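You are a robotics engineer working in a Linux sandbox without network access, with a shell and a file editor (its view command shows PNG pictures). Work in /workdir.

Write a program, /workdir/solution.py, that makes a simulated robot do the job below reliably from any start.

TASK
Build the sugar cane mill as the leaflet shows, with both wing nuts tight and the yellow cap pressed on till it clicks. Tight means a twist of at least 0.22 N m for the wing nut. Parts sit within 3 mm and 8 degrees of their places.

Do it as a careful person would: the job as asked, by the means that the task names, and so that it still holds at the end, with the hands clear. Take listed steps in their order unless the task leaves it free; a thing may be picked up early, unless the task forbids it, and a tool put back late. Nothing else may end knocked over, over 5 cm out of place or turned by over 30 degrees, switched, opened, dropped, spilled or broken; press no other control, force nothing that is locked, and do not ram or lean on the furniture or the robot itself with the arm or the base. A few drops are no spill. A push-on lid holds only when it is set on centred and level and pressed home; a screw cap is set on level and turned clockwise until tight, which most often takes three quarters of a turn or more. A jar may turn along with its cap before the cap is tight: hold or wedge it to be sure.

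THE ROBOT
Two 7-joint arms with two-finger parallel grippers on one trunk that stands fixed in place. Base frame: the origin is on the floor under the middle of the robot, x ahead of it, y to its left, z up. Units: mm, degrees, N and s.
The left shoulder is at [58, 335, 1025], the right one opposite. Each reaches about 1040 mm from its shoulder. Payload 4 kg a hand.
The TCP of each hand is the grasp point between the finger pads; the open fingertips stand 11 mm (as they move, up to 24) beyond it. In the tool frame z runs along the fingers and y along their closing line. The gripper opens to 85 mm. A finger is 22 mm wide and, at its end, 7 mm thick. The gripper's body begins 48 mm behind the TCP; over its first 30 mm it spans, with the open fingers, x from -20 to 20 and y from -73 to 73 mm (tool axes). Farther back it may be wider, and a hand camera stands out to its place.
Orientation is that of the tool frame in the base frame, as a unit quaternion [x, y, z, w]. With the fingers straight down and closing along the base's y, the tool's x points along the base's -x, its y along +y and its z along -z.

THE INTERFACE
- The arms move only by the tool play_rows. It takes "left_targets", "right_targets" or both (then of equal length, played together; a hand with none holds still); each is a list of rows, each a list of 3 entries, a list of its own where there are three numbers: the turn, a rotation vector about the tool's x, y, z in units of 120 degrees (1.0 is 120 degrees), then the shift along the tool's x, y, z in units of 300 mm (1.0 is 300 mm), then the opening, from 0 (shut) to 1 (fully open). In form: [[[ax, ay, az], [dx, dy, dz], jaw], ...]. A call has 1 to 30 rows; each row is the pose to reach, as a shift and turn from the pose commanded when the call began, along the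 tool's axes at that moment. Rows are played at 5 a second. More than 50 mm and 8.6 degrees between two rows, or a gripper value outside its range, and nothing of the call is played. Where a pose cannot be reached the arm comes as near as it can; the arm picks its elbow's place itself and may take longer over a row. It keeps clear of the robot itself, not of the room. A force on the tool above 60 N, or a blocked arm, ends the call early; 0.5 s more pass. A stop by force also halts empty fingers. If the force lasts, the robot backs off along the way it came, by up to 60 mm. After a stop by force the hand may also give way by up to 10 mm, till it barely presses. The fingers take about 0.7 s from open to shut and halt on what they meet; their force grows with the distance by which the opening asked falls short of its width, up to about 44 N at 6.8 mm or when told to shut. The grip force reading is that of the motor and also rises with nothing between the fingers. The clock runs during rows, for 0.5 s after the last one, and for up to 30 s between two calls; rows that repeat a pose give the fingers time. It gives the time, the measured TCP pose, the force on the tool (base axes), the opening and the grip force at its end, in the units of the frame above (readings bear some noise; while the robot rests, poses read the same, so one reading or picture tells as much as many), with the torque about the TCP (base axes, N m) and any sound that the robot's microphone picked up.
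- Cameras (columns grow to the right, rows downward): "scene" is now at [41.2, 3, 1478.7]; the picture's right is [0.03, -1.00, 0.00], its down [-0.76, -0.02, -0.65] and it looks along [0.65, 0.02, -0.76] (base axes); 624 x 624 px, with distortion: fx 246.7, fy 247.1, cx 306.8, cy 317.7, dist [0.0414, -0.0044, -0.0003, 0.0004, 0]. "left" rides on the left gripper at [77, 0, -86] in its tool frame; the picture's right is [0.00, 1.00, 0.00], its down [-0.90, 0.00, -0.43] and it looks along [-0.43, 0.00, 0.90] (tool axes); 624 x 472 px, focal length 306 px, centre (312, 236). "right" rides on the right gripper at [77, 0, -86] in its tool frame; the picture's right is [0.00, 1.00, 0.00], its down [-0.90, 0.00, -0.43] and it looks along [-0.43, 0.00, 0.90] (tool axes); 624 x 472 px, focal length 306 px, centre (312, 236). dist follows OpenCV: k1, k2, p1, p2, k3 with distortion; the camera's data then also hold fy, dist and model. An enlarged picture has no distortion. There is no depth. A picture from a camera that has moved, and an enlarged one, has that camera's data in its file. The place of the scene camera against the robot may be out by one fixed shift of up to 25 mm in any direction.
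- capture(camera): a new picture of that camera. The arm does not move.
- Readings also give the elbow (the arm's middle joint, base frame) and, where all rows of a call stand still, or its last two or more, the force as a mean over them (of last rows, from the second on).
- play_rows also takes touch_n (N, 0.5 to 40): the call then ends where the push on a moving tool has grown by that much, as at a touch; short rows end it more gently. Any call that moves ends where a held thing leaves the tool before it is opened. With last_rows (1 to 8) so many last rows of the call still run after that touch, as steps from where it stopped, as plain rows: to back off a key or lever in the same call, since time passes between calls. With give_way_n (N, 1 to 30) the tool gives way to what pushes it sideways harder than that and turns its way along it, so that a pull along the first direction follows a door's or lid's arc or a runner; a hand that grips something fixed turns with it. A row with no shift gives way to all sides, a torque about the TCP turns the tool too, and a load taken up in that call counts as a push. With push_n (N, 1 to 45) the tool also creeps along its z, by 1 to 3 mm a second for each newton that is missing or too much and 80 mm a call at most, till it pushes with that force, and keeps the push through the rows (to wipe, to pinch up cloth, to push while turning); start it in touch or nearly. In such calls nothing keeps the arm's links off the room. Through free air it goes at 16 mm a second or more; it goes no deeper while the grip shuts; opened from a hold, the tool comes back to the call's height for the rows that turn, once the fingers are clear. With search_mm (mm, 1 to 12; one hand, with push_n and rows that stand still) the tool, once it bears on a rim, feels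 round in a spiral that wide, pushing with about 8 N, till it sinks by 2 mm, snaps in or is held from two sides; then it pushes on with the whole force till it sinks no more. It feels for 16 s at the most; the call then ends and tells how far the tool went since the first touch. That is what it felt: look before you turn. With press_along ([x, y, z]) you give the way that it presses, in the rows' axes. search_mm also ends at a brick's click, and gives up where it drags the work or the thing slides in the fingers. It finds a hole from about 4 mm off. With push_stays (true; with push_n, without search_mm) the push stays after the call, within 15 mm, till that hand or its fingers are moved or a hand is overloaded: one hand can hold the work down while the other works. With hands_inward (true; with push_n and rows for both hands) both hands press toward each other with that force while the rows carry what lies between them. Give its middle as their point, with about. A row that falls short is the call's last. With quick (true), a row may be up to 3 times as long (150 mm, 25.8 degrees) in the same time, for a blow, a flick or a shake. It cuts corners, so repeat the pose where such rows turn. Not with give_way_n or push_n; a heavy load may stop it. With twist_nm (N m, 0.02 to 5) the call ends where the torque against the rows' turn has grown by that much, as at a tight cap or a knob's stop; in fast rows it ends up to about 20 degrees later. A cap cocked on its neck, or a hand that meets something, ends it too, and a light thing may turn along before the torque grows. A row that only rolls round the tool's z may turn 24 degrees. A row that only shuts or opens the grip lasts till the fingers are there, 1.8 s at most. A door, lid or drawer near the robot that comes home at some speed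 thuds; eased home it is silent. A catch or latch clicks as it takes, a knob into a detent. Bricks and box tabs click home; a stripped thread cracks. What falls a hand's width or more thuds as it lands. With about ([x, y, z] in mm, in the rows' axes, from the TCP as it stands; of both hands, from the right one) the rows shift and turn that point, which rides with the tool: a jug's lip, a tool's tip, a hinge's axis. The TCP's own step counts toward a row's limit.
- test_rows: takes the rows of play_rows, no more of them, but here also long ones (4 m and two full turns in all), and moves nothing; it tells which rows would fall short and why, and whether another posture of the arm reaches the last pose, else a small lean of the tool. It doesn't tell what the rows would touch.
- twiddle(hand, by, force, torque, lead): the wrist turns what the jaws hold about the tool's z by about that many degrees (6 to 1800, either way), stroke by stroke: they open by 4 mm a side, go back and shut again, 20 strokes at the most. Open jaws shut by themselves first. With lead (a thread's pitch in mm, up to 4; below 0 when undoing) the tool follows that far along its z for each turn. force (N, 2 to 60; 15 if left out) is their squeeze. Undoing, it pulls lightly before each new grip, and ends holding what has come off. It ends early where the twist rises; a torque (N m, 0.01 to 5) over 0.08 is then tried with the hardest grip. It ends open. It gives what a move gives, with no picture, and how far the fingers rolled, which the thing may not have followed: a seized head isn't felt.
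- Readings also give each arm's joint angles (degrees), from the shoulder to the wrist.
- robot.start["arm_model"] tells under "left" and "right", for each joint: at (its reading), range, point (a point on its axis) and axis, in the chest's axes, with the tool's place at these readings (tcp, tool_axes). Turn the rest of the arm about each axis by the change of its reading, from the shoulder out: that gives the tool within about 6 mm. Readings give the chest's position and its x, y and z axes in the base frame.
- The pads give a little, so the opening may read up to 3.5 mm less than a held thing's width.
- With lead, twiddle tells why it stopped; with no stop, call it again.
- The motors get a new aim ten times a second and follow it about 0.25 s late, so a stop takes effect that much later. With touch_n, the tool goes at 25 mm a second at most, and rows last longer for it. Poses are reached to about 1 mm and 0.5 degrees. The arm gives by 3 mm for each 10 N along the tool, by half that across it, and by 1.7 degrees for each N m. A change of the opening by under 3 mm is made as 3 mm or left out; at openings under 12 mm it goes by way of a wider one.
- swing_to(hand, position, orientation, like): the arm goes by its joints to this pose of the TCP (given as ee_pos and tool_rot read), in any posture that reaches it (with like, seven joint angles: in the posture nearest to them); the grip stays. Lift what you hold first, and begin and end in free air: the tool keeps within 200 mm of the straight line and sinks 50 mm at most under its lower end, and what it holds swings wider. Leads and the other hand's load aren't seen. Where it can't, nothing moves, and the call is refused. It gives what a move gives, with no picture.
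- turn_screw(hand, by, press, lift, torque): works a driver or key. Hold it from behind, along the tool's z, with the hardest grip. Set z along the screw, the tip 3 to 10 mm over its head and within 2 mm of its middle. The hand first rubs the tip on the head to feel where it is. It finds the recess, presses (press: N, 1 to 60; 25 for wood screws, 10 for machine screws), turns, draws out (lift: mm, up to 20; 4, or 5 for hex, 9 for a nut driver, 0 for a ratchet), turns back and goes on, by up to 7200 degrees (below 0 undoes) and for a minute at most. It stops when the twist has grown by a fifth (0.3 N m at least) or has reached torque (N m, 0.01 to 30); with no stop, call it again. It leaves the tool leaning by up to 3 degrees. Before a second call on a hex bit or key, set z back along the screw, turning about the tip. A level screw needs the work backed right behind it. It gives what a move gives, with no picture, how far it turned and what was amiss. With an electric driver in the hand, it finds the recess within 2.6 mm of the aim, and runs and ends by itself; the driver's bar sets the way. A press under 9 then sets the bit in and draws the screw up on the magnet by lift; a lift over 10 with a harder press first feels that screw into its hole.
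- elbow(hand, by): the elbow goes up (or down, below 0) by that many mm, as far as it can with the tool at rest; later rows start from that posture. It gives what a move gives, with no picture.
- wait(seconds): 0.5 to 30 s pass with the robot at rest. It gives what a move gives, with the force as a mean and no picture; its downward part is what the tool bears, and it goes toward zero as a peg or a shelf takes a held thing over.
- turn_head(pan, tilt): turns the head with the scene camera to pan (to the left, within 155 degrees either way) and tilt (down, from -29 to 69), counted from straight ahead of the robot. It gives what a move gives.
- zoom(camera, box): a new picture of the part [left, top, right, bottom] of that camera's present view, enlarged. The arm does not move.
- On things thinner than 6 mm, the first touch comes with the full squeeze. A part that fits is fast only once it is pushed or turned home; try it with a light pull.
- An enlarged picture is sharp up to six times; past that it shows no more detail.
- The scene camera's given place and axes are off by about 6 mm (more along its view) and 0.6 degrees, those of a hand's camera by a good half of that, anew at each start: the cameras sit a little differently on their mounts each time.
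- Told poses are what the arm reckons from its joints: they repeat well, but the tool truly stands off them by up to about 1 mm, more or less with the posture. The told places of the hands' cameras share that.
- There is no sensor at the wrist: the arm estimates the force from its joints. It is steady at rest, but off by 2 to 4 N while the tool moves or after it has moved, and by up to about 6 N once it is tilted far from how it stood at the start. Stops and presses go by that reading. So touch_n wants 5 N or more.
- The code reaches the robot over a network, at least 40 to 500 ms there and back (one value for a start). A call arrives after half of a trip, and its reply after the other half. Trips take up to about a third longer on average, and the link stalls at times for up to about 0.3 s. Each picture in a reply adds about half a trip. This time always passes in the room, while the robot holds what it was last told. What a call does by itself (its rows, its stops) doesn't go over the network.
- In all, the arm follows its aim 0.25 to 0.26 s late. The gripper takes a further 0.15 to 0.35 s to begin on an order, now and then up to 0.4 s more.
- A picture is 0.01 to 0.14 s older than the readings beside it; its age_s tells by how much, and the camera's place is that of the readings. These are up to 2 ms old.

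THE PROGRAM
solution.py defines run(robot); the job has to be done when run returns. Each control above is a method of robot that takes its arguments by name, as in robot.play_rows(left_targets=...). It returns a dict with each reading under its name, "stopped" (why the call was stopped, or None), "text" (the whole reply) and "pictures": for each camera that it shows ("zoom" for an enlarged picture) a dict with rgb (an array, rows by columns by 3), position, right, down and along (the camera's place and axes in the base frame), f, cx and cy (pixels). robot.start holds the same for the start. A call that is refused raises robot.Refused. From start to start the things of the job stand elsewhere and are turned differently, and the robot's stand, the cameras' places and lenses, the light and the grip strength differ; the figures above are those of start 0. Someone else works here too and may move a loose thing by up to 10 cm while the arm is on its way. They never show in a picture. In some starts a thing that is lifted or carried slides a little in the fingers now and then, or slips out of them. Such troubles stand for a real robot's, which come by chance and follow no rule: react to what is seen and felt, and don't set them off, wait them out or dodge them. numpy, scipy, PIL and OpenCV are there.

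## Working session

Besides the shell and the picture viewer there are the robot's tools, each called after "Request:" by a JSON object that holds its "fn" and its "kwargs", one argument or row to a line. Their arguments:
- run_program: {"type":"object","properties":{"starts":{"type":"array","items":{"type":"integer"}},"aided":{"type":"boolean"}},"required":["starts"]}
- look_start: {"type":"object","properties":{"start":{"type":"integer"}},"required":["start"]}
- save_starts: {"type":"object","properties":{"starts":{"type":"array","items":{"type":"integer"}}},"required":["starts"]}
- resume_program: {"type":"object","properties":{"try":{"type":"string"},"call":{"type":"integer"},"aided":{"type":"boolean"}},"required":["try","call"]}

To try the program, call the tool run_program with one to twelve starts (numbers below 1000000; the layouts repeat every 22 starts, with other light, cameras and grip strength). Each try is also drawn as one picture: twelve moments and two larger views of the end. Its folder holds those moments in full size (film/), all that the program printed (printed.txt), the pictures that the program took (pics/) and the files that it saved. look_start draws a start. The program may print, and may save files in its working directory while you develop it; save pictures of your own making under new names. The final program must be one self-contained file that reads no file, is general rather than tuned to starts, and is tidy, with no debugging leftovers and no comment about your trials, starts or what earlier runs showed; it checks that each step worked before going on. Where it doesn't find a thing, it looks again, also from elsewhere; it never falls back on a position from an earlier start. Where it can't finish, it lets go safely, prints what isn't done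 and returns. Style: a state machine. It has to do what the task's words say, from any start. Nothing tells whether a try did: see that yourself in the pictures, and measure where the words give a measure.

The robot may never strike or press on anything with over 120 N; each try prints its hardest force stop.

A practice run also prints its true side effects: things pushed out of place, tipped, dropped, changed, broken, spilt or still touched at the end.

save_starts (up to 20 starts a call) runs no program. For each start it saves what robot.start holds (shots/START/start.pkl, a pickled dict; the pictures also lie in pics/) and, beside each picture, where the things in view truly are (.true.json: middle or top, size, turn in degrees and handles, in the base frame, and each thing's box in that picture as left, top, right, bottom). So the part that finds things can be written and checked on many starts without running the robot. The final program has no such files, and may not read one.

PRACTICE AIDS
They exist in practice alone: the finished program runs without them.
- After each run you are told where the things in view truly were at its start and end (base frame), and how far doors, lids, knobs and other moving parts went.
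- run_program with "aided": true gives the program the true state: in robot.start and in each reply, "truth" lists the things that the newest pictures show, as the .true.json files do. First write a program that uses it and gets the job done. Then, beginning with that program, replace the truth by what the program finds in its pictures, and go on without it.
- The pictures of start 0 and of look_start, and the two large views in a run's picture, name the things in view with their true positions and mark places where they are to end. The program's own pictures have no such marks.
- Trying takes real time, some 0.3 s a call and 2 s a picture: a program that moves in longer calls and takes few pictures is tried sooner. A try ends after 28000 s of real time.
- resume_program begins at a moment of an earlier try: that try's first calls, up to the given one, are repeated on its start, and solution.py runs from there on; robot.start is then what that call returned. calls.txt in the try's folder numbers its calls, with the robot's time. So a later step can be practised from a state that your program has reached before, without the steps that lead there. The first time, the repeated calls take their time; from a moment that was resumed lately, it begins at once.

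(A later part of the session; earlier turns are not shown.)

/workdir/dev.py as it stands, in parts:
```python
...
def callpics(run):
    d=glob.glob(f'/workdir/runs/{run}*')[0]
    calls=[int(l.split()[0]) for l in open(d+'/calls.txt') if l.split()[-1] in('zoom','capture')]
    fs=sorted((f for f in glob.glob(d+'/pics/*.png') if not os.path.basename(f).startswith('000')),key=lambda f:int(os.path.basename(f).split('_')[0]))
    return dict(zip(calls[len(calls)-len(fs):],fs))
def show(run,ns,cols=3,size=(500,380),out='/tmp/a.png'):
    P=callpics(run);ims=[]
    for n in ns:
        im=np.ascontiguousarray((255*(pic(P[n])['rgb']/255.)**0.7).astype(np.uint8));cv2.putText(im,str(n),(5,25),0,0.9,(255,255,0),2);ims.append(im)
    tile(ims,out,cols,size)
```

```bash
cd /workdir && cat src/g_plan.py && cat src/z_dev.py lg.py dev.py ed.py mk.sh
```

```text
# ------------------------------------------------------------------ grips, seats and plans

ALL_ROUND, BOTH_WAYS, END_ON = range(0, 360, 15), (0, 180), (90, 270)
SKEWED = (0, 15, 30, 150, 165, 180, 195, 210, 330, 345)
TILTS = (0, 10, 20, 30, 45, 60, 75, 90, 120, 135, 150, 180, -10, -20, -30, -45, -60, -90, -120, -135, -150)
SIDEWAYS = (45, 60, 75, 90, 105, 120, 135, -45, -60, -75, -90, -105, -120, -135)
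HOVER = 55.0


class Grip:
    """Fingers across the point (x, 0, z) of a part, their tips `depth` past it and within the heights `room`.
    A grip without `room` is for a part on its side; with a `twist` it closes along the part's axis."""

    def __init__(self, z, width, depth, room, headings=ALL_ROUND, tilts=TILTS, rolls=(0,), x=0.0, twist=0, cost=0.0, mounts=True):
        self.point, self.width, self.depth, self.room, self.twist = np.array([x, 0.0, z]), width, depth, room, twist
        self.ways, self.cost, self.mounts = list(itertools.product(tilts, headings, rolls)), cost, mounts

    @functools.lru_cache(maxsize=None)
    def tool(self, tilt, heading, roll=0):
        """The tool's pose in the part's frame; on a shallow part a leaning pad takes it near its lower corner."""
        if not self.room:
            upright, limit = 90 * np.sign(tilt), self.depth
        elif abs(tilt) > 90:
            upright, limit = 180 * np.sign(tilt), self.room[1] - self.point[2]
        else:
            upright, limit = 0, self.point[2] - self.room[0]
        tip, half = fingertip(self.width), self.width / 2 + 6.7
        aside = np.clip((tilt - upright) / 9, -5, 5) if self.depth < 7 or not self.room else 0.0
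        tool = hand_pose(self.point, heading, tilt, roll) @ turn("z", self.twist) @ shift(aside, 0, self.depth - tip)
        down = hand_pose(self.point, heading, upright)[:3, 2]
        reach = np.max((apply(tool, corners(-6.5, 6.5, -half, half, tip - 30, tip - 4.5)) - self.point) @ down) + 4.5
        return pose(min(0.0, limit - reach) * down) @ tool


def spare(*where, cost, **how):
    """A grip that only serves to move or turn a part."""
    return Grip(*where, cost=cost, mounts=False, **how)


def end_grips(z, width, depth, headings=ALL_ROUND):
    return [spare(z, width, depth, None, headings, (90,), twist=twist, cost=10.0) for twist in (90, -90)]


ROLLER_GRIPS = [Grip(95, 14, 6, (88.5, 120), tilts=(0, 10, 20, 30, -10, -20)),
                Grip(55, 50, 12, (25, 80), tilts=(30,) + SIDEWAYS, cost=2.0),
                Grip(72, 50, 9, (25, 90), tilts=(30,) + SIDEWAYS, cost=4.0),
                spare(32, 50, 9, (15, 80), tilts=SIDEWAYS, cost=6.0),
                spare(98, 14, 10, (88.5, 120), tilts=SIDEWAYS, cost=14.0),
                spare(6, 14, 10, (-20, 13.7), tilts=SIDEWAYS, cost=20.0), *end_grips(51.1, 71, -9.5)]
BEAM_TILTS = (0, 10, 20, 30, 40, -10, -20, -30)
GRIPS = {BUSH: [Grip(14.5, 30, 3.2, (11.3, 17.3)), spare(14.5, 30, 7, (2, 17.3), tilts=SIDEWAYS, cost=-1.0),
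                spare(4.5, 20, 3.5, (0, 8), tilts=(135, 150, 180, -135, -150), cost=4.0), *end_grips(9.5, 19, 3)],
         LONG_ROLLER: ROLLER_GRIPS,
         SHORT_ROLLER: ROLLER_GRIPS,
         GUIDE: [Grip(44, 64, 1.5, (20, 68), END_ON), Grip(60, 8, 12, (30, 68), BOTH_WAYS, cost=4.0), *end_grips(35, 70, 2.5, END_ON)],
         BEAM: [Grip(8, 42, 6, (1.5, 14), BOTH_WAYS, BEAM_TILTS, (0, 6, -6, 12, -12), x, cost=abs(x) / 20) for x in (0, 30, -30)],
         NUT: [Grip(6, 18, 4.3, (1.7, 18.3), SKEWED), spare(14, 40, 7, (3, 18.3), END_ON, cost=3.0),
               spare(14, 39, 7.8, None, [way + skew for way in END_ON for skew in (14, 21, -14, -21)], SIDEWAYS, cost=3.0)]
         + [spare(16, 4, 3.3, (12.7, 18.3), BOTH_WAYS, x=x, cost=6.0) for x in (15, -15)],
         GEAR: [Grip(16, 26, 4.5, (11.5, 20.3)), spare(5, 59, 3.5, (1.5, 20), range(15, 360, 30), cost=5.0), *end_grips(11, 22, 5)],
         CRANK: [Grip(8, 26, 6.3, (1.7, 14), SKEWED), spare(56, 22, 9, (30, 68), x=88, cost=3.0)],
         CAP: [Grip(8, 24, 5, (3, 15.3)), *end_grips(8.5, 17, 6)]}


class Seat:
    """A place in the mill, or (step 0) in the holder.  A part is clear of it `entry` mm higher up, and fits it
    every `period` degrees.  The edges within `span` mm of it show a camera where it is."""

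    def __init__(self, step, kind, place, entry, period, span, tilts=(-20, 90)):
        self.step, self.kind, self.pose, self.entry = step, kind, place, entry
        self.period, self.span, self.tilts = period, span, tilts
        self.y, self.keyed = place[1, 3], kind in (GEAR, CRANK)


def leaflet_seats():
    across = turn("z", 90)
    meshing = {y: shift(0, y) @ turn("z", 15 * bool(y)) for y in SHAFTS}
    return ([Seat(2, BUSH, shift(0, y, -10), 10, 15, 75) for y in SHAFTS]
            + [Seat(3, SHORT_ROLLER if y else LONG_ROLLER, shift(z=-6.6) @ meshing[y], 15.6, 90, 55) for y in SHAFTS]
            + [Seat(4, GUIDE, shift(*SLOT) @ across, SLOT_RIM, 180, 60),
               Seat(5, BEAM, shift(z=BEAM_SEAT) @ across, 65.6, 180, 135)]
            + [Seat(6, NUT, shift(0, y, BEAM_TOP), STUD_TOP - BEAM_TOP, 15, 30, tilts=(0, 0)) for y in POSTS]
            + [Seat(7.5 if y else 7, GEAR, shift(z=BEAM_TOP) @ meshing[y], 21.4 if y else 49.6, 90, 18) for y in SHAFTS]
            + [Seat(8, CRANK, shift(z=118), 27.6, 360, 18),
               Seat(9, CAP, shift(z=135.6), 10, 15, 18)])


class Hold:
    """A way for an arm to have its fingers round a part at some place."""

    def __init__(self, arm, grip, way, tool, opening, cost):
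        self.arm, self.grip, self.tool, self.opening, self.cost = arm, grip, tool, opening, cost
        self.tilt, self.heading, self.roll = way


def holds(arms, relief, kind, place, lift, picking):
    """All holds that are in reach, also `lift` mm higher up, and leave the open fingers room.
    The fingers may take a fallen part a little higher up than its grip says."""
    found, slack = [], 1.5 * (picking and lean_of(place) > 4)
    gaps = ((16, 5, 0), (16, 3, 0.6), (11, 2, 2), (8, 1, 5), (6, 0, 12)) if picking else ((10, 4, 0), (10, 2, 1.5), (7, 1, 4))
    for grip in GRIPS[kind]:
        for way in grip.ways:
            tool = place @ grip.tool(*way)
            if tool[2, 2] > 0.05 or abs(tool[2, 1]) > (0.52 if picking else 0.25) or way[2] and not picking:
                continue
            strains = [(arm, 0.5 * (arm.strain(tool) + arm.strain(shift(z=lift) @ tool))) for arm in arms]
            strains = [(arm, strain) for arm, strain in strains if np.isfinite(strain)]
            for gap, margin, tightness in gaps if strains else ():
                opening = min(round(grip.width + gap), FULL_OPENING)
                if (rise := max(relief.rise(tool, hand_skin(opening), margin) + 0.3, 0)) <= slack:
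                    cost = grip.cost / 2 + tightness + (lean_of(-tool) / 40) ** 2 + (way[2] / 6) ** 2 + 20 * tool[2, 1] ** 2
                    found += [Hold(arm, grip, way, shift(z=rise) @ tool, opening, cost + strain + 3 * rise) for arm, strain in strains]
                    break
    return found


class Plan:
    """One arm takes a thing and puts it down: in its seat, or else somewhere better."""

    def __init__(self, thing, pick, put, seat):
        self.thing, self.pick, self.put, self.seat, self.arm = thing, pick, put, seat, pick.arm
        self.held = inv(pick.grip.tool(pick.tilt, pick.heading))
        self.goal = put.tool @ self.held
        swing = self.arm.heading(pick.tool) - self.arm.heading(put.tool)
        self.hover = shift(z=HOVER) @ pick.tool
        distance, angle = apart(self.arm.pose, self.hover)
        self.at_hand = distance < 30 and angle < 25
        self.cost = pick.cost + put.cost + 0.5 * self.arm.parked + (swing / 140) ** 2 - 2.0 * self.at_hand

    @property
    def skin(self):
        return np.r_[hand_skin(round(self.pick.grip.width)), apply(self.held, self.thing.kind.skin)]


def pairings(thing, picks, puts, period, seat=None):
    """Each pick with the cheapest put that holds the part in the same way."""
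    def key(hold):
        return hold.arm, hold.grip, hold.tilt, hold.heading % period

    best = {key(put): put for put in sorted(puts, key=lambda put: -put.cost)}
    return [Plan(thing, pick, best[key(pick)], seat) for pick in picks if key(pick) in best]


class Planner:
    """Chooses which part goes next, with which arm and grip, and by way of which stop if it needs one."""

    def __init__(self, arms, bench):
        self.arms, self.bench = arms, bench

    def way_out(self, thing):
        """The shift that draws a thing out from under the deck, so that it can be lifted."""
        bench = self.bench
        if thing.points[:, 2].min() > bench.level + 3:
            return np.eye(4)
        deck = Relief(bench.mill, [apply(bench.mill, solid.points) for solid in BASE.shape.solids])
        outward = bench.mill[:3, 0] * np.sign(apply(inv(bench.mill), thing.middle)[0])
        shifts = (pose(distance * outward) for distance in range(0, 130, 6))
        return next((out for out in shifts if deck.rise(out @ thing.pose, thing.kind.skin, 3) < 15), np.eye(4))

    def picks(self, thing):
        return holds(self.arms, self.bench.relief(), thing.kind, thing.pose, HOVER, True)

    def mountings(self, thing, seat):
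        """The holds at a seat; a hand that leans backward sees the part at a flat angle, which costs."""
        found = holds(self.arms, self.bench.relief(thing), seat.kind, self.bench.mill @ seat.pose, seat.entry + 15, False)
        for hold in found:
            hold.cost += (min(hold.tilt, 0) / 14) ** 2
        return [hold for hold in found if hold.grip.mounts and seat.tilts[0] <= hold.tilt <= seat.tilts[1]]

    def hole(self, kind, place):
        """The holder's hole as a seat, if a stop is in one."""
        if kind in ROLLERS and place[2, 2] > 0.99 and place[2, 3] > self.bench.level + 3:
            return Seat(0, kind, inv(self.bench.mill) @ place, 15.6, 15, 130)
        return None

    def cheapest(self, plans):
        """The cheapest of these plans, all for one thing, that has a way from the pick to the put; a high way adds to its cost."""
        if plans:
            relief, out = self.bench.relief(plans[0].thing), self.way_out(plans[0].thing)
            for plan in sorted(plans, key=lambda plan: plan.cost)[:30]:
                if stops := route(plan.arm, relief, plan.skin, out @ plan.pick.tool, plan.put.tool):
                    plan.cost += (np.mean(stops, 0)[2, 3] - plan.put.tool[2, 3]) / 40
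                    return plan
        return None

    def direct(self, thing, mountings):
        """The best way straight into a seat; `mountings` are the holds at each of the seats."""
        picks, spinning = self.picks(thing), thing.pose[2, 2] < 0.9 and not thing.kind.outline
        return self.cheapest([plan for seat, puts in mountings.items()
                              for plan in pairings(thing, picks, puts, 15 if spinning else seat.period, seat)])

    def stops(self, thing, rests, goal):
        """Free places for a thing, those near the way from it to the goal first."""
        bench, kind, relief = self.bench, thing.kind, self.bench.relief(thing)
        spots = apply(bench.mill, list(itertools.product(range(-160, 161, 40), range(-450, 451, 50), [-DECK])))
        spots = [spot for spot in spots if min(arm.strain(hand_pose(spot + 60 * UP, bearing(spot))) for arm in self.arms) < 1.5]
        spots.sort(key=lambda spot: np.linalg.norm(spot - thing.middle) + 1.5 * np.linalg.norm(spot - goal))
        for rest in rests:
            upright = rest[2, 2] > 0.99
            if upright and kind in ROLLERS:
                places = [holder.pose @ shift(x, 0, 6.4) for holder in bench.loose(HOLDER) for x in HOLDER_HOLES]
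                yield from (place for place in places if relief.rise(place @ shift(z=16), kind.skin, 3) < 17)
            centred = pose(-apply(rest, kind.middle) * [1, 1, 0]) @ rest
            spins = [0] if upright and kind.outline < 90 else range(0, kind.outline if upright else 360, 45)
            places = (pose(spot) @ turn("z", yaw_of(bench.mill) + spin) @ centred for spot in spots for spin in spins)
            yield from itertools.islice((place for place in places if relief.rise(place, kind.skin, 32) < 1
                                         and bench.holds(apply(place, kind.hull.points), 25).all()), 40)

    def detour(self, thing, mountings):
        """A way to a stop from which the thing goes into a seat, or can be stood up, or where it lies better than now."""
        kind, here, picks, relief = thing.kind, thing.pose, self.picks(thing), self.bench.relief(thing)
        goal, period = apply(self.bench.mill, next(iter(mountings)).pose[:3, 3]), kind.outline or 15
        cramped = relief.rise(here, kind.skin, 28) > 1
        rests = sorted((rest for rest in kind.rests if lean_of(rest) < lean_of(here) + 5 + 90 * cramped), key=lean_of)
        found, standing = [], []
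        for stop in self.stops(thing, rests, goal) if picks else ():
            puts = holds(self.arms, relief, kind, stop, HOVER, False)
            standing += puts if lean_of(stop) < 5 else []
            if plan := self.cheapest(pairings(thing, picks, puts, period)):
                thing.pose = plan.goal
                wobbly = kind in ROLLERS and lean_of(stop) < 5 and not self.hole(kind, stop)
                if onward := self.direct(thing, mountings):
                    found.append((plan.cost + onward.cost + 20 * wobbly, plan))
                elif lean_of(stop) > 5 and (onward := self.cheapest(pairings(thing, self.picks(thing), standing, period))):
                    found.append((plan.cost + onward.cost + 50, plan))
                elif lean_of(stop) < lean_of(here) - 30 or cramped:
                    found.append((plan.cost + 100 + lean_of(stop), plan))
                thing.pose = here
                if sum(cost < 100 for cost, _ in found) > 8 or found and found[-1][0] < 10:
                    break
        return min(found, key=lambda entry: entry[0])[1] if found else None

    def plan(self, things, seats):
        """The best plan for any of these things; those that have fallen go first, while there is most room."""
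        fallen = [thing for thing in things if self.bench.astray(thing)]
        for group in (fallen, [thing for thing in things if thing not in fallen]):
            mountings = {thing: {seat: self.mountings(thing, seat) for seat in seats if seat.kind is thing.kind} for thing in group}
            plans = [plan for thing in group if (plan := self.direct(thing, mountings[thing]))]
            if plans:
                return min(plans, key=lambda plan: plan.cost)
            if plan := next(filter(None, (self.detour(thing, mountings[thing]) for thing in group)), None):
                return plan
        return None

    def escapes(self, thing):
        """The level shifts that bring a cramped thing into the open, the most promising first; none for one that would tip."""
        kind, relief, found = thing.kind, self.bench.relief(thing), []
        skin = kind.skin[apply(thing.pose, kind.skin)[:, 2] > thing.points[:, 2].min() + 1]
        for way in at_height(circle(1, 24), 0) if thing.top[2] - thing.points[:, 2].min() < 64 else ():
            rolling = not kind.outline and np.linalg.norm(np.cross(way, thing.pose[:3, 2] * [1, 1, 0]))
            for distance in range(10, 151, 10):
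                place = pose(distance * way) @ thing.pose
                if relief.rise(place, skin, 0) > 1 or not self.bench.holds(apply(place, kind.middle), 50):
                    break
                crowding = sum(np.clip(relief.rise(place, skin, margin), 0, 80) / 80 for margin in (8, 18, 28, 48, 72))
                reach = min(min(arm.strain(hand_pose(place[:3, 3], bearing(place[:3, 3]), 15)) for arm in self.arms), 8)
                found += [(crowding + reach / 4 + distance / 120 + rolling, distance * way)] * (distance > 10)
        ways = [way for _, way in sorted(found, key=lambda entry: entry[0])]
        return sorted(ways[:40], key=lambda way: not holds(self.arms, relief, kind, pose(way) @ thing.pose, HOVER, True)) + ways[40:]

    def refuge(self, arm, thing, held, origin):
        """The tool's pose that puts down what an arm holds, however it sits in the fingers: in a free place, or at `origin`."""
        kind, relief = thing.kind, self.bench.relief(thing)
        skin = hand_skin(round(arm.opening) + 10)
        as_held = pose(-thing.middle * [1, 1, 0] - thing.points[:, 2].min() * UP) @ thing.pose
        stops = self.stops(thing, sorted(kind.rests, key=lean_of) + [as_held], thing.middle)
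        for stop in itertools.chain(stops, [origin]):
            tools = [stop @ turn("z", angle) @ inv(held) for angle in range(0, 360, kind.outline or 15)]
            for tool in sorted(tools, key=arm.strain):
                if (arm.strain(tool) < (np.inf if stop is origin else 4) and abs(tool[2, 1]) < 0.25
                        and relief.rise(tool, skin, 4) < (3 if stop is origin else 0)
                        and route(arm, relief, np.r_[skin, apply(held, kind.skin)], arm.pose, tool)):
                    return tool
        return None


# ---- dev hooks
import pickle, time as _time, base64, zlib, traceback
np.set_printoptions(precision=1, suppress=True, linewidth=200)
_LIMIT=1300;_LOG=open('log.txt','w');_J=[None];_N=[0]
def log(*a):
    j=_J[0];print('%4d %6.1f'%(_N[0],j.scout.readings['time'] if j else 0),*a,file=_LOG,flush=True)
_call=Arm.call
def _c(s,name,**k):
    _N[0]+=1
    if _N[0]>_LIMIT: raise KeyboardInterrupt
    try: r=_call(s,name,**k)
    except Trouble as e: log('   REFUSED',e);raise
    if name not in('capture','zoom'):
        o={a:(np.round(b,2) if not isinstance(b,str) else b) for a,b in k.items() if 'targets' not in a and a not in('hand','like','orientation','press_along')}
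        n=len(k.get(s.side+'_targets',[]))
        log('     ',s.side[0],name[:5],n,o or '',s.read('ee_pos'),'w%.1f'%s.opening,'F',s.read('wrist_force'),'Tz%.2f'%s.read('ft_torque')[2],(r.get('stopped') or '').replace('the force on the tool changed by as much as was asked','TOUCH').split('; the comm')[0],r.get('heard') or '', r['text'][-300:].replace('\n',' ') if 'search_mm' in k or name=='twiddle' else '','yaw%.1f'%s.heading(s.measured) if 'twist_nm' in k or name=='wait' else '','| J',s.read('joint angles').round().astype(int),'nom',s.posture(s.measured)[0].round().astype(int),'E',s.read('elbow').round().astype(int))
    return r
Arm.call=_c
_loc=locate
_NAMES={id(k.shape):k.name for k in PARTS+(BASE,HOLDER,LEAFLET)};_V=[0]
def locate(views,shape,place,spread,frame=None,others=()):
    f=_loc(views,shape,place,spread,frame,others)
    if _V[0]:
        fr=pose(place[:3,3]) if frame is None else frame
        log('    fit',_NAMES.get(id(shape),'site'),'%.2f'%f.score,f.count,to_twist(inv(fr)@f.pose@inv(place)@fr))
        _FITS.append((_N[0],_NAMES.get(id(shape)),views[0].pose,views[0].tool,f.pose,f.score));pickle.dump(_FITS,open('fits.pkl','wb'))
    return f
_FITS=[]
def _state(j):
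    seats=j.scout.__dict__.setdefault('_all',list(j.open_seats))
    return dict(mill=j.bench.mill,fix=[p for s,p in j.bench.fixtures],things=[(t.kind.name,t.pose,t.seat and seats.index(t.seat)) for t in j.bench.things],
      mounts=[a.mount for a in j.scout.arms],head=(j.scout.head.mount,j.scout.head.frame.told),homes=[j.scout.homes[a] for a in j.scout.arms],parked=[a.parked for a in j.scout.arms],sag=[a.sag for a in j.scout.arms],asked=[a.asked for a in j.scout.arms],lost=[(t.kind.name,t.pose) for t in j.bench.lost],seats=[s.pose for s in seats])
_STATES={}
def _wrap(cls,name,verbose=0):
    f=getattr(cls,name)
    def g(s,*a,**k):
        j=_J[0];t=_time.process_time();old=_V[0];_V[0]=verbose
        if name=='choose' and j.bench:
            _STATES[_N[0]]=_state(j);pickle.dump(_STATES,open('states.pkl','wb'))
        log(name.upper() if cls is Job and not a else '  '+name,*[x for x in a if isinstance(x,(Exception,int,float))],j.plan.thing.kind.name if j.plan and name in('grasp','insert') else '')
        if name=='setback': print('setback',_N[0],a[1].__name__,a[0])
        try: r=f(s,*a,**k)
        finally: _V[0]=old
        if name=='choose' and j.plan and r and r.__name__ in('grasp','approach'):
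            p=j.plan;log('  plan',p.thing.kind.name,p.thing.middle,'lean%.0f'%lean_of(p.thing.pose),p.arm.side,'w',p.pick.grip.width,'tilt',p.pick.tilt,'roll',p.pick.roll,'open',p.pick.opening,'cost%.1f'%p.cost,'seat' if p.seat else 'STOP',apply(inv(j.bench.mill),p.goal[:3,3]),'cpu%.1f'%(_time.process_time()-t))
        if name in('lower',): log('   ->',round(r,2))
        if name=='measure_base': log('   deck %.1f'%s.bench.mill[2,3],[round(float(a.sag),1) for a in s.arms])
        if name=='admit': log('   admit',[(q.name,round(f.score,2),f.count) for q,f in a[0]],r and (r.middle,round(lean_of(r.pose))))
        if name=='forget': log('   forgot',a[0].kind.name,a[0].middle)
        if name=='scan': log('   missing',[k.name for k in s.missing()],'cpu%.1f'%(_time.process_time()-t))
        return r
    g.__name__=name;setattr(cls,name,g)
for _n in 'survey choose drag approach examine recover put_aside lose release finish setback press_home tighten'.split(): _wrap(Job,_n)
_wrap(Load,'lower');_wrap(Scout,'measure_base')
for _n in 'grasp carry insert set_down screw regrip check'.split(): _wrap(Job,_n,1)
_wrap(Bench,'scan');_wrap(Bench,'admit');_wrap(Bench,'forget');_wrap(Bench,'inspect',1)
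RESUME=None
def run(robot):
    if RESUME:
        d=pickle.loads(zlib.decompress(base64.b64decode(RESUME)));_N[0]=d['n']
        for p in d['pics'].values(): p['rgb']=np.zeros(p['rgb'],np.uint8)
        class R:
            start=dict(robot.start,pictures=d['pics'],**{'chest position':[0.1,0,1024.9]});Refused=robot.Refused
            def __getattr__(s,n): return getattr(robot,n)
        j=_J[0]=Job(R());sc=j.scout;seats=sc._all=list(j.open_seats);b=j.bench=sc.bench=Bench(d['mill']);b.fixtures=[(LEAFLET.shape,p) for p in d['fix']]
        for n,p,k in d['things']:
            t=Thing([q for q in PARTS+(HOLDER,) if q.name==n][0],p);b.things.append(t);t.doubtful=False
            if k is not None: t.seat=seats[k];j.open_seats.remove(t.seat)
            elif abs(apply(p,t.kind.hull.points)[:,2].min()-b.level)<5: t.pose=shift(z=b.level-apply(p,t.kind.hull.points)[:,2].min())@p
        for a,m,h,pk,ak in zip(sc.arms,d['mounts'],d['homes'],d['parked'],d['asked']): a.mount=m;sc.homes[a]=sc.home_for(a);a.parked=pk;a.asked=ak
        for a,g in zip(sc.arms,d.get('sag',(0,0))): a.correct(g)
        sc.head.mount,sc.head.frame.told=d['head'];j.planner=Planner(sc.arms,b);b.lost=[Thing([q for q in PARTS+(HOLDER,) if q.name==n][0],p) for n,p in d.get('lost',[])];j.survey=j.choose
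    else: j=_J[0]=Job(robot)
    t=_time.time()
    try: j.run()
    except (Exception,KeyboardInterrupt): traceback.print_exc(limit=-4);log(traceback.format_exc())
    print('end: calls',_N[0],'time',j.scout.readings['time'],'real',round(_time.time()-t),'cpu',round(_time.process_time()))
import sys,glob,re
# lg.py run from to [all]
f=glob.glob(f'runs/{sys.argv[1]}*')[0]+'/log.txt';a,b=int(sys.argv[2]),int(sys.argv[3]);full=len(sys.argv)>4;ins=False
for l in open(f):
    try: n=int(l[:4])
    except: print(l.rstrip());continue
    if 'inspect' in l: ins=1;continue
    if ins and 'fit' in l:
        ins+=1
        if ins>(4 if full else 2): continue
    else: ins=False
    if not a<=n<=b or re.search(r'scan $|CHOOSE|TAKE_AIM|missing \[\]|RELEASE|CHECK|  lower|APPROACH|CARRY',l): continue
    if not full and re.search(r' [lr] (play_|elbow)',l) and not re.search('stopped|click|thud|crack|push_n',l): continue
    if 'J' not in sys.argv: l=l.split('| J')[0]
    l=re.sub(r'np.float64\(([-\d.]+)\)',r'\1',l);l=re.sub(r'stopped in row (\d+) \(\w+ hand\): the (\w+) on.*?(?=\[|$)',r'STOP\1 \2 ',l);l=re.sub(r' +',' ',l).replace('[ ','[').replace("'",'')
    print(l.rstrip()[:230])
import json,pickle,glob,os,sys
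import numpy as np, cv2
np.set_printoptions(precision=2,suppress=True,linewidth=170)
def load(*names):
    g=sys._getframe(1).f_globals
    for n in names: exec(compile(open(f'/workdir/src/{n}.py').read(),f'/workdir/src/{n}.py','exec'),g)
def pic(path):
    path=path.replace('.png','')
    d=json.load(open(path+'.json')); d['rgb']=cv2.imread(path+'.png')[...,::-1].copy(); return d
def overlay(view,items,k=2,others=(),crop=None):
    im=cv2.resize(view.rgb,None,fx=k,fy=k,interpolation=cv2.INTER_CUBIC)
    im=(255*(im/255.)**0.7).astype(np.uint8)
    allp=[]
    for n,(shape,place) in enumerate(items):
        p,t=view.edges(shape,place,others,most=99999)
        uv=(view.project(p@place[:3,:3].T+place[:3,3])+0.5)*k-0.5
        allp.append(uv)
        for u,v in uv: cv2.circle(im,(int(round(u*16)),int(round(v*16))),16,[(0,255,255),(255,0,255),(255,255,0),(255,128,0)][n%4],-1,cv2.LINE_AA,4)
    if crop is not None and len(np.vstack(allp)):
        a=np.vstack(allp);lo=np.maximum(a.min(0)-crop,0).astype(int);hi=(a.max(0)+crop).astype(int);im=im[lo[1]:hi[1],lo[0]:hi[0]]
    return im
def tile(ims,out,cols,size=None):
    if size: ims=[cv2.resize(i,None,fx=min(size[0]/i.shape[1],size[1]/i.shape[0]),fy=min(size[0]/i.shape[1],size[1]/i.shape[0]),interpolation=cv2.INTER_AREA) for i in ims]
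    w=max(i.shape[1] for i in ims);h=max(i.shape[0] for i in ims);rows=(len(ims)+cols-1)//cols
    S=np.zeros((h*rows,w*cols,3),np.uint8)
    for k,i in enumerate(ims): S[(k//cols)*h:(k//cols)*h+i.shape[0],(k%cols)*w:(k%cols)*w+i.shape[1]]=i
    cv2.imwrite(out,S[...,::-1])
def callpics(run):
    d=glob.glob(f'/workdir/runs/{run}*')[0]
    calls=[int(l.split()[0]) for l in open(d+'/calls.txt') if l.split()[-1] in('zoom','capture')]
    fs=sorted((f for f in glob.glob(d+'/pics/*.png') if not os.path.basename(f).startswith('000')),key=lambda f:int(os.path.basename(f).split('_')[0]))
    return dict(zip(calls[len(calls)-len(fs):],fs))
def show(run,ns,cols=3,size=(500,380),out='/tmp/a.png'):
    P=callpics(run);ims=[]
    for n in ns:
        im=np.ascontiguousarray((255*(pic(P[n])['rgb']/255.)**0.7).astype(np.uint8));cv2.putText(im,str(n),(5,25),0,0.9,(255,255,0),2);ims.append(im)
    tile(ims,out,cols,size)
def sub(f,a,b):
    f='/workdir/src/'+f if '/' not in f else f
    s=open(f).read();assert s.count(a)==1,(f,a[:60],s.count(a));open(f,'w').write(s.replace(a,b))
def between(f,a,b,new):
    f='/workdir/src/'+f
    s=open(f).read();assert s.count(a)==1,(f,a,s.count(a));i=s.index(a);j=s.index(b,i+1) if b else len(s);open(f,'w').write(s[:i]+new+s[j:])
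# mk.sh prob kinds seed
sed "s/PROB/$1/; s/KINDS/$2/; s/SEED/$3/" drop.py > /tmp/drop_x.py && EXP=/tmp/drop_x.py python build.py $4 $5
```

```bash
cd /workdir && python lg.py 026_start2 170 235 | cut -c1-200
```

```text
 170 451.1 -> -1.41
 173 455.6 fit long roller 0.67 799 [1. -0.1 -0. 0. 0. 2.2]
 173 455.6 fit long roller 0.76 801 [0. -0. -1.2 0.1 0. 1.9]
 173 455.6 plan cane guide [588.4 302.7 759.5] lean0 left w 64 tilt 0 roll 0 open 80 cost2.6 seat [-42. 27. 0.] cpu0.2
 176 463.5 fit cane guide 0.77 386 [0. -0. 0. -0. 0. 0.]
 176 463.5 plan cane guide [587.7 302. 759.5] lean0 left w 64 tilt 0 roll 0 open 80 cost0.6 seat [-42. 27. 0.] cpu0.1
 176 463.5 GRASP cane guide
 180 473.7 fit cane guide 0.84 414 [0.4 -0.3 0. 0.1 0.2 -0.1]
 181 478.4 l play_ 23 [547.6 212. 834.9] w9.1 F [1. 0.7 -2.1] Tz-0.14 stopped in row 12 (left hand): the held thing left the tool
 181 478.4 setback stopped in row 12 (left hand): the held thing left the tool; the commanded pose is now the measured one
 181 478.4 LOSE
 181 478.4 forget
 181 478.4 forgot cane guide [547.2 212.5 809.1]
 182 480.4 RECOVER
 185 485.5 missing [cane guide] cpu1.5
 188 491.6 missing [cane guide] cpu1.3
 188 491.6 admit
 188 491.6 admit [(cane guide, 0.57, 1035), (cane guide, 0.39, 809)] None
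 191 527.1 missing [cane guide] cpu1.2
 191 527.1 admit
 191 527.1 admit [(cane guide, 0.61, 1129), (cane guide, 0.34, 1056)] (array([564. , 183.5, 865. ]), 19)
 191 527.1 EXAMINE
 201 573.0 forget
 201 573.0 forgot cane guide [564. 183.5 865. ]
 201 573.0 admit
 201 573.0 admit [(cane guide, 0.73, 1432)] (array([564.1, 178. , 868.6]), 4)
 201 573.0 plan cane guide [564.1 178. 868.6] lean4 left w 64 tilt 0 roll 0 open 80 cost2.9 seat [-42. 27. 0.] cpu0.1
 201 573.0 GRASP cane guide
 207 590.8 setback the fingers did not get hold of the cane guide
 207 590.8 EXAMINE
 217 605.8 forget
 217 605.8 forgot cane guide [564.1 178. 868.6]
 217 605.8 admit
 217 605.8 admit [(cane guide, 0.69, 1455)] (array([563.9, 174.5, 871.9]), 1)
 217 605.8 plan cane guide [563.9 174.5 871.9] lean1 left w 64 tilt 0 roll 0 open 80 cost5.2 seat [-42. 27. 0.] cpu0.1
 217 605.8 GRASP cane guide
 223 623.7 setback the fingers did not get hold of the cane guide
 223 623.7 EXAMINE
 233 638.3 forget
 233 638.3 forgot cane guide [563.9 174.5 871.9]
 233 638.3 admit
 233 638.3 admit [(cane guide, 0.73, 1435)] (array([564.2, 174.1, 873.9]), 6)
 233 638.3 plan cane guide [564.2 174.1 873.9] lean6 left w 8 tilt 0 roll 0 open 24 cost10.4 seat [-42. 27. 0.] cpu0.1
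 233 638.3 GRASP cane guide
```

```bash
cd /workdir && python -c "
from dev import *
P=callpics('026_start2');print([n for n in P if 170<n<235])
show('026_start2',[n for n in P if 175<n<235][:12],4,(440,335))"; ls runs/026_start2; ls runs/026_start2/film; cat off.py
```

```text
[173, 176, 180, 185, 188, 191, 194, 195, 198, 201, 210, 211, 214, 217, 226, 227, 230, 233]
calls.txt
film
film.png
fits.pkl
log.txt
pics
printed.txt
solution.py
states.pkl
00_0s.png
01_33s.png
02_101s.png
03_134s.png
04_172s.png
05_248s.png
06_309s.png
07_429s.png
08_559s.png
09_690s.png
10_947s.png
11_1020s.png
from dev import *
import re
load('a_geom','b_models','c_vision','d_colour','e_motion','f_bench','g_plan','h_scout','i_load','j_job')
START=pickle.load(open('shots/0/start.pkl','rb'))
def rdir(run): return glob.glob(f'runs/{run}*')[0]
def state(run,n):
    S=pickle.load(open(rdir(run)+'/states.pkl','rb'));d=S[max(k for k in S if k<=n)]
    b=Bench(d['mill']);b.fixtures=[(LEAFLET.shape,p) for p in d['fix']];seats=leaflet_seats();b.open=list(seats)
    for nm,p,k in d['things']:
        t=Thing([q for q in PARTS+(HOLDER,) if q.name==nm][0],p);b.things.append(t)
        if k is not None: t.seat=seats[k];b.open.remove(t.seat)
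    b.d=d;b.arms=[Arm(None,h,START) for h in('left','right')];return b
def hview(run,n,b=None,sag=True):
    b=b or state(run,n);p=pic(callpics(run)[n]);last={}
    for l in open(rdir(run)+'/log.txt'):
        m=re.match(r' *(\d+) +[\d.]+ +([lr]) \w+ \d+ .*?\[([-\d. ]+)\] w([\d.]+)',l)
        if m and int(m.group(1))<=n: last[m.group(2)]=(np.array(m.group(3).split(),float),float(m.group(4)))
    s=min(last,key=lambda s:np.linalg.norm(last[s][0]-p['position']));i='lr'.index(s)
    v=View(p,b.d['mounts'][i]);g=b.d.get('sag',(0,0))[i]*sag
    v.pose,v.tool=shift(z=-g)@v.pose,shift(z=-g)@v.told@inv(CAMERA_MOUNT);v.opening=last[s][1]
    v.blockers=[(finger_shape(round(v.opening)),v.tool),(PALM,v.tool)];return v
```

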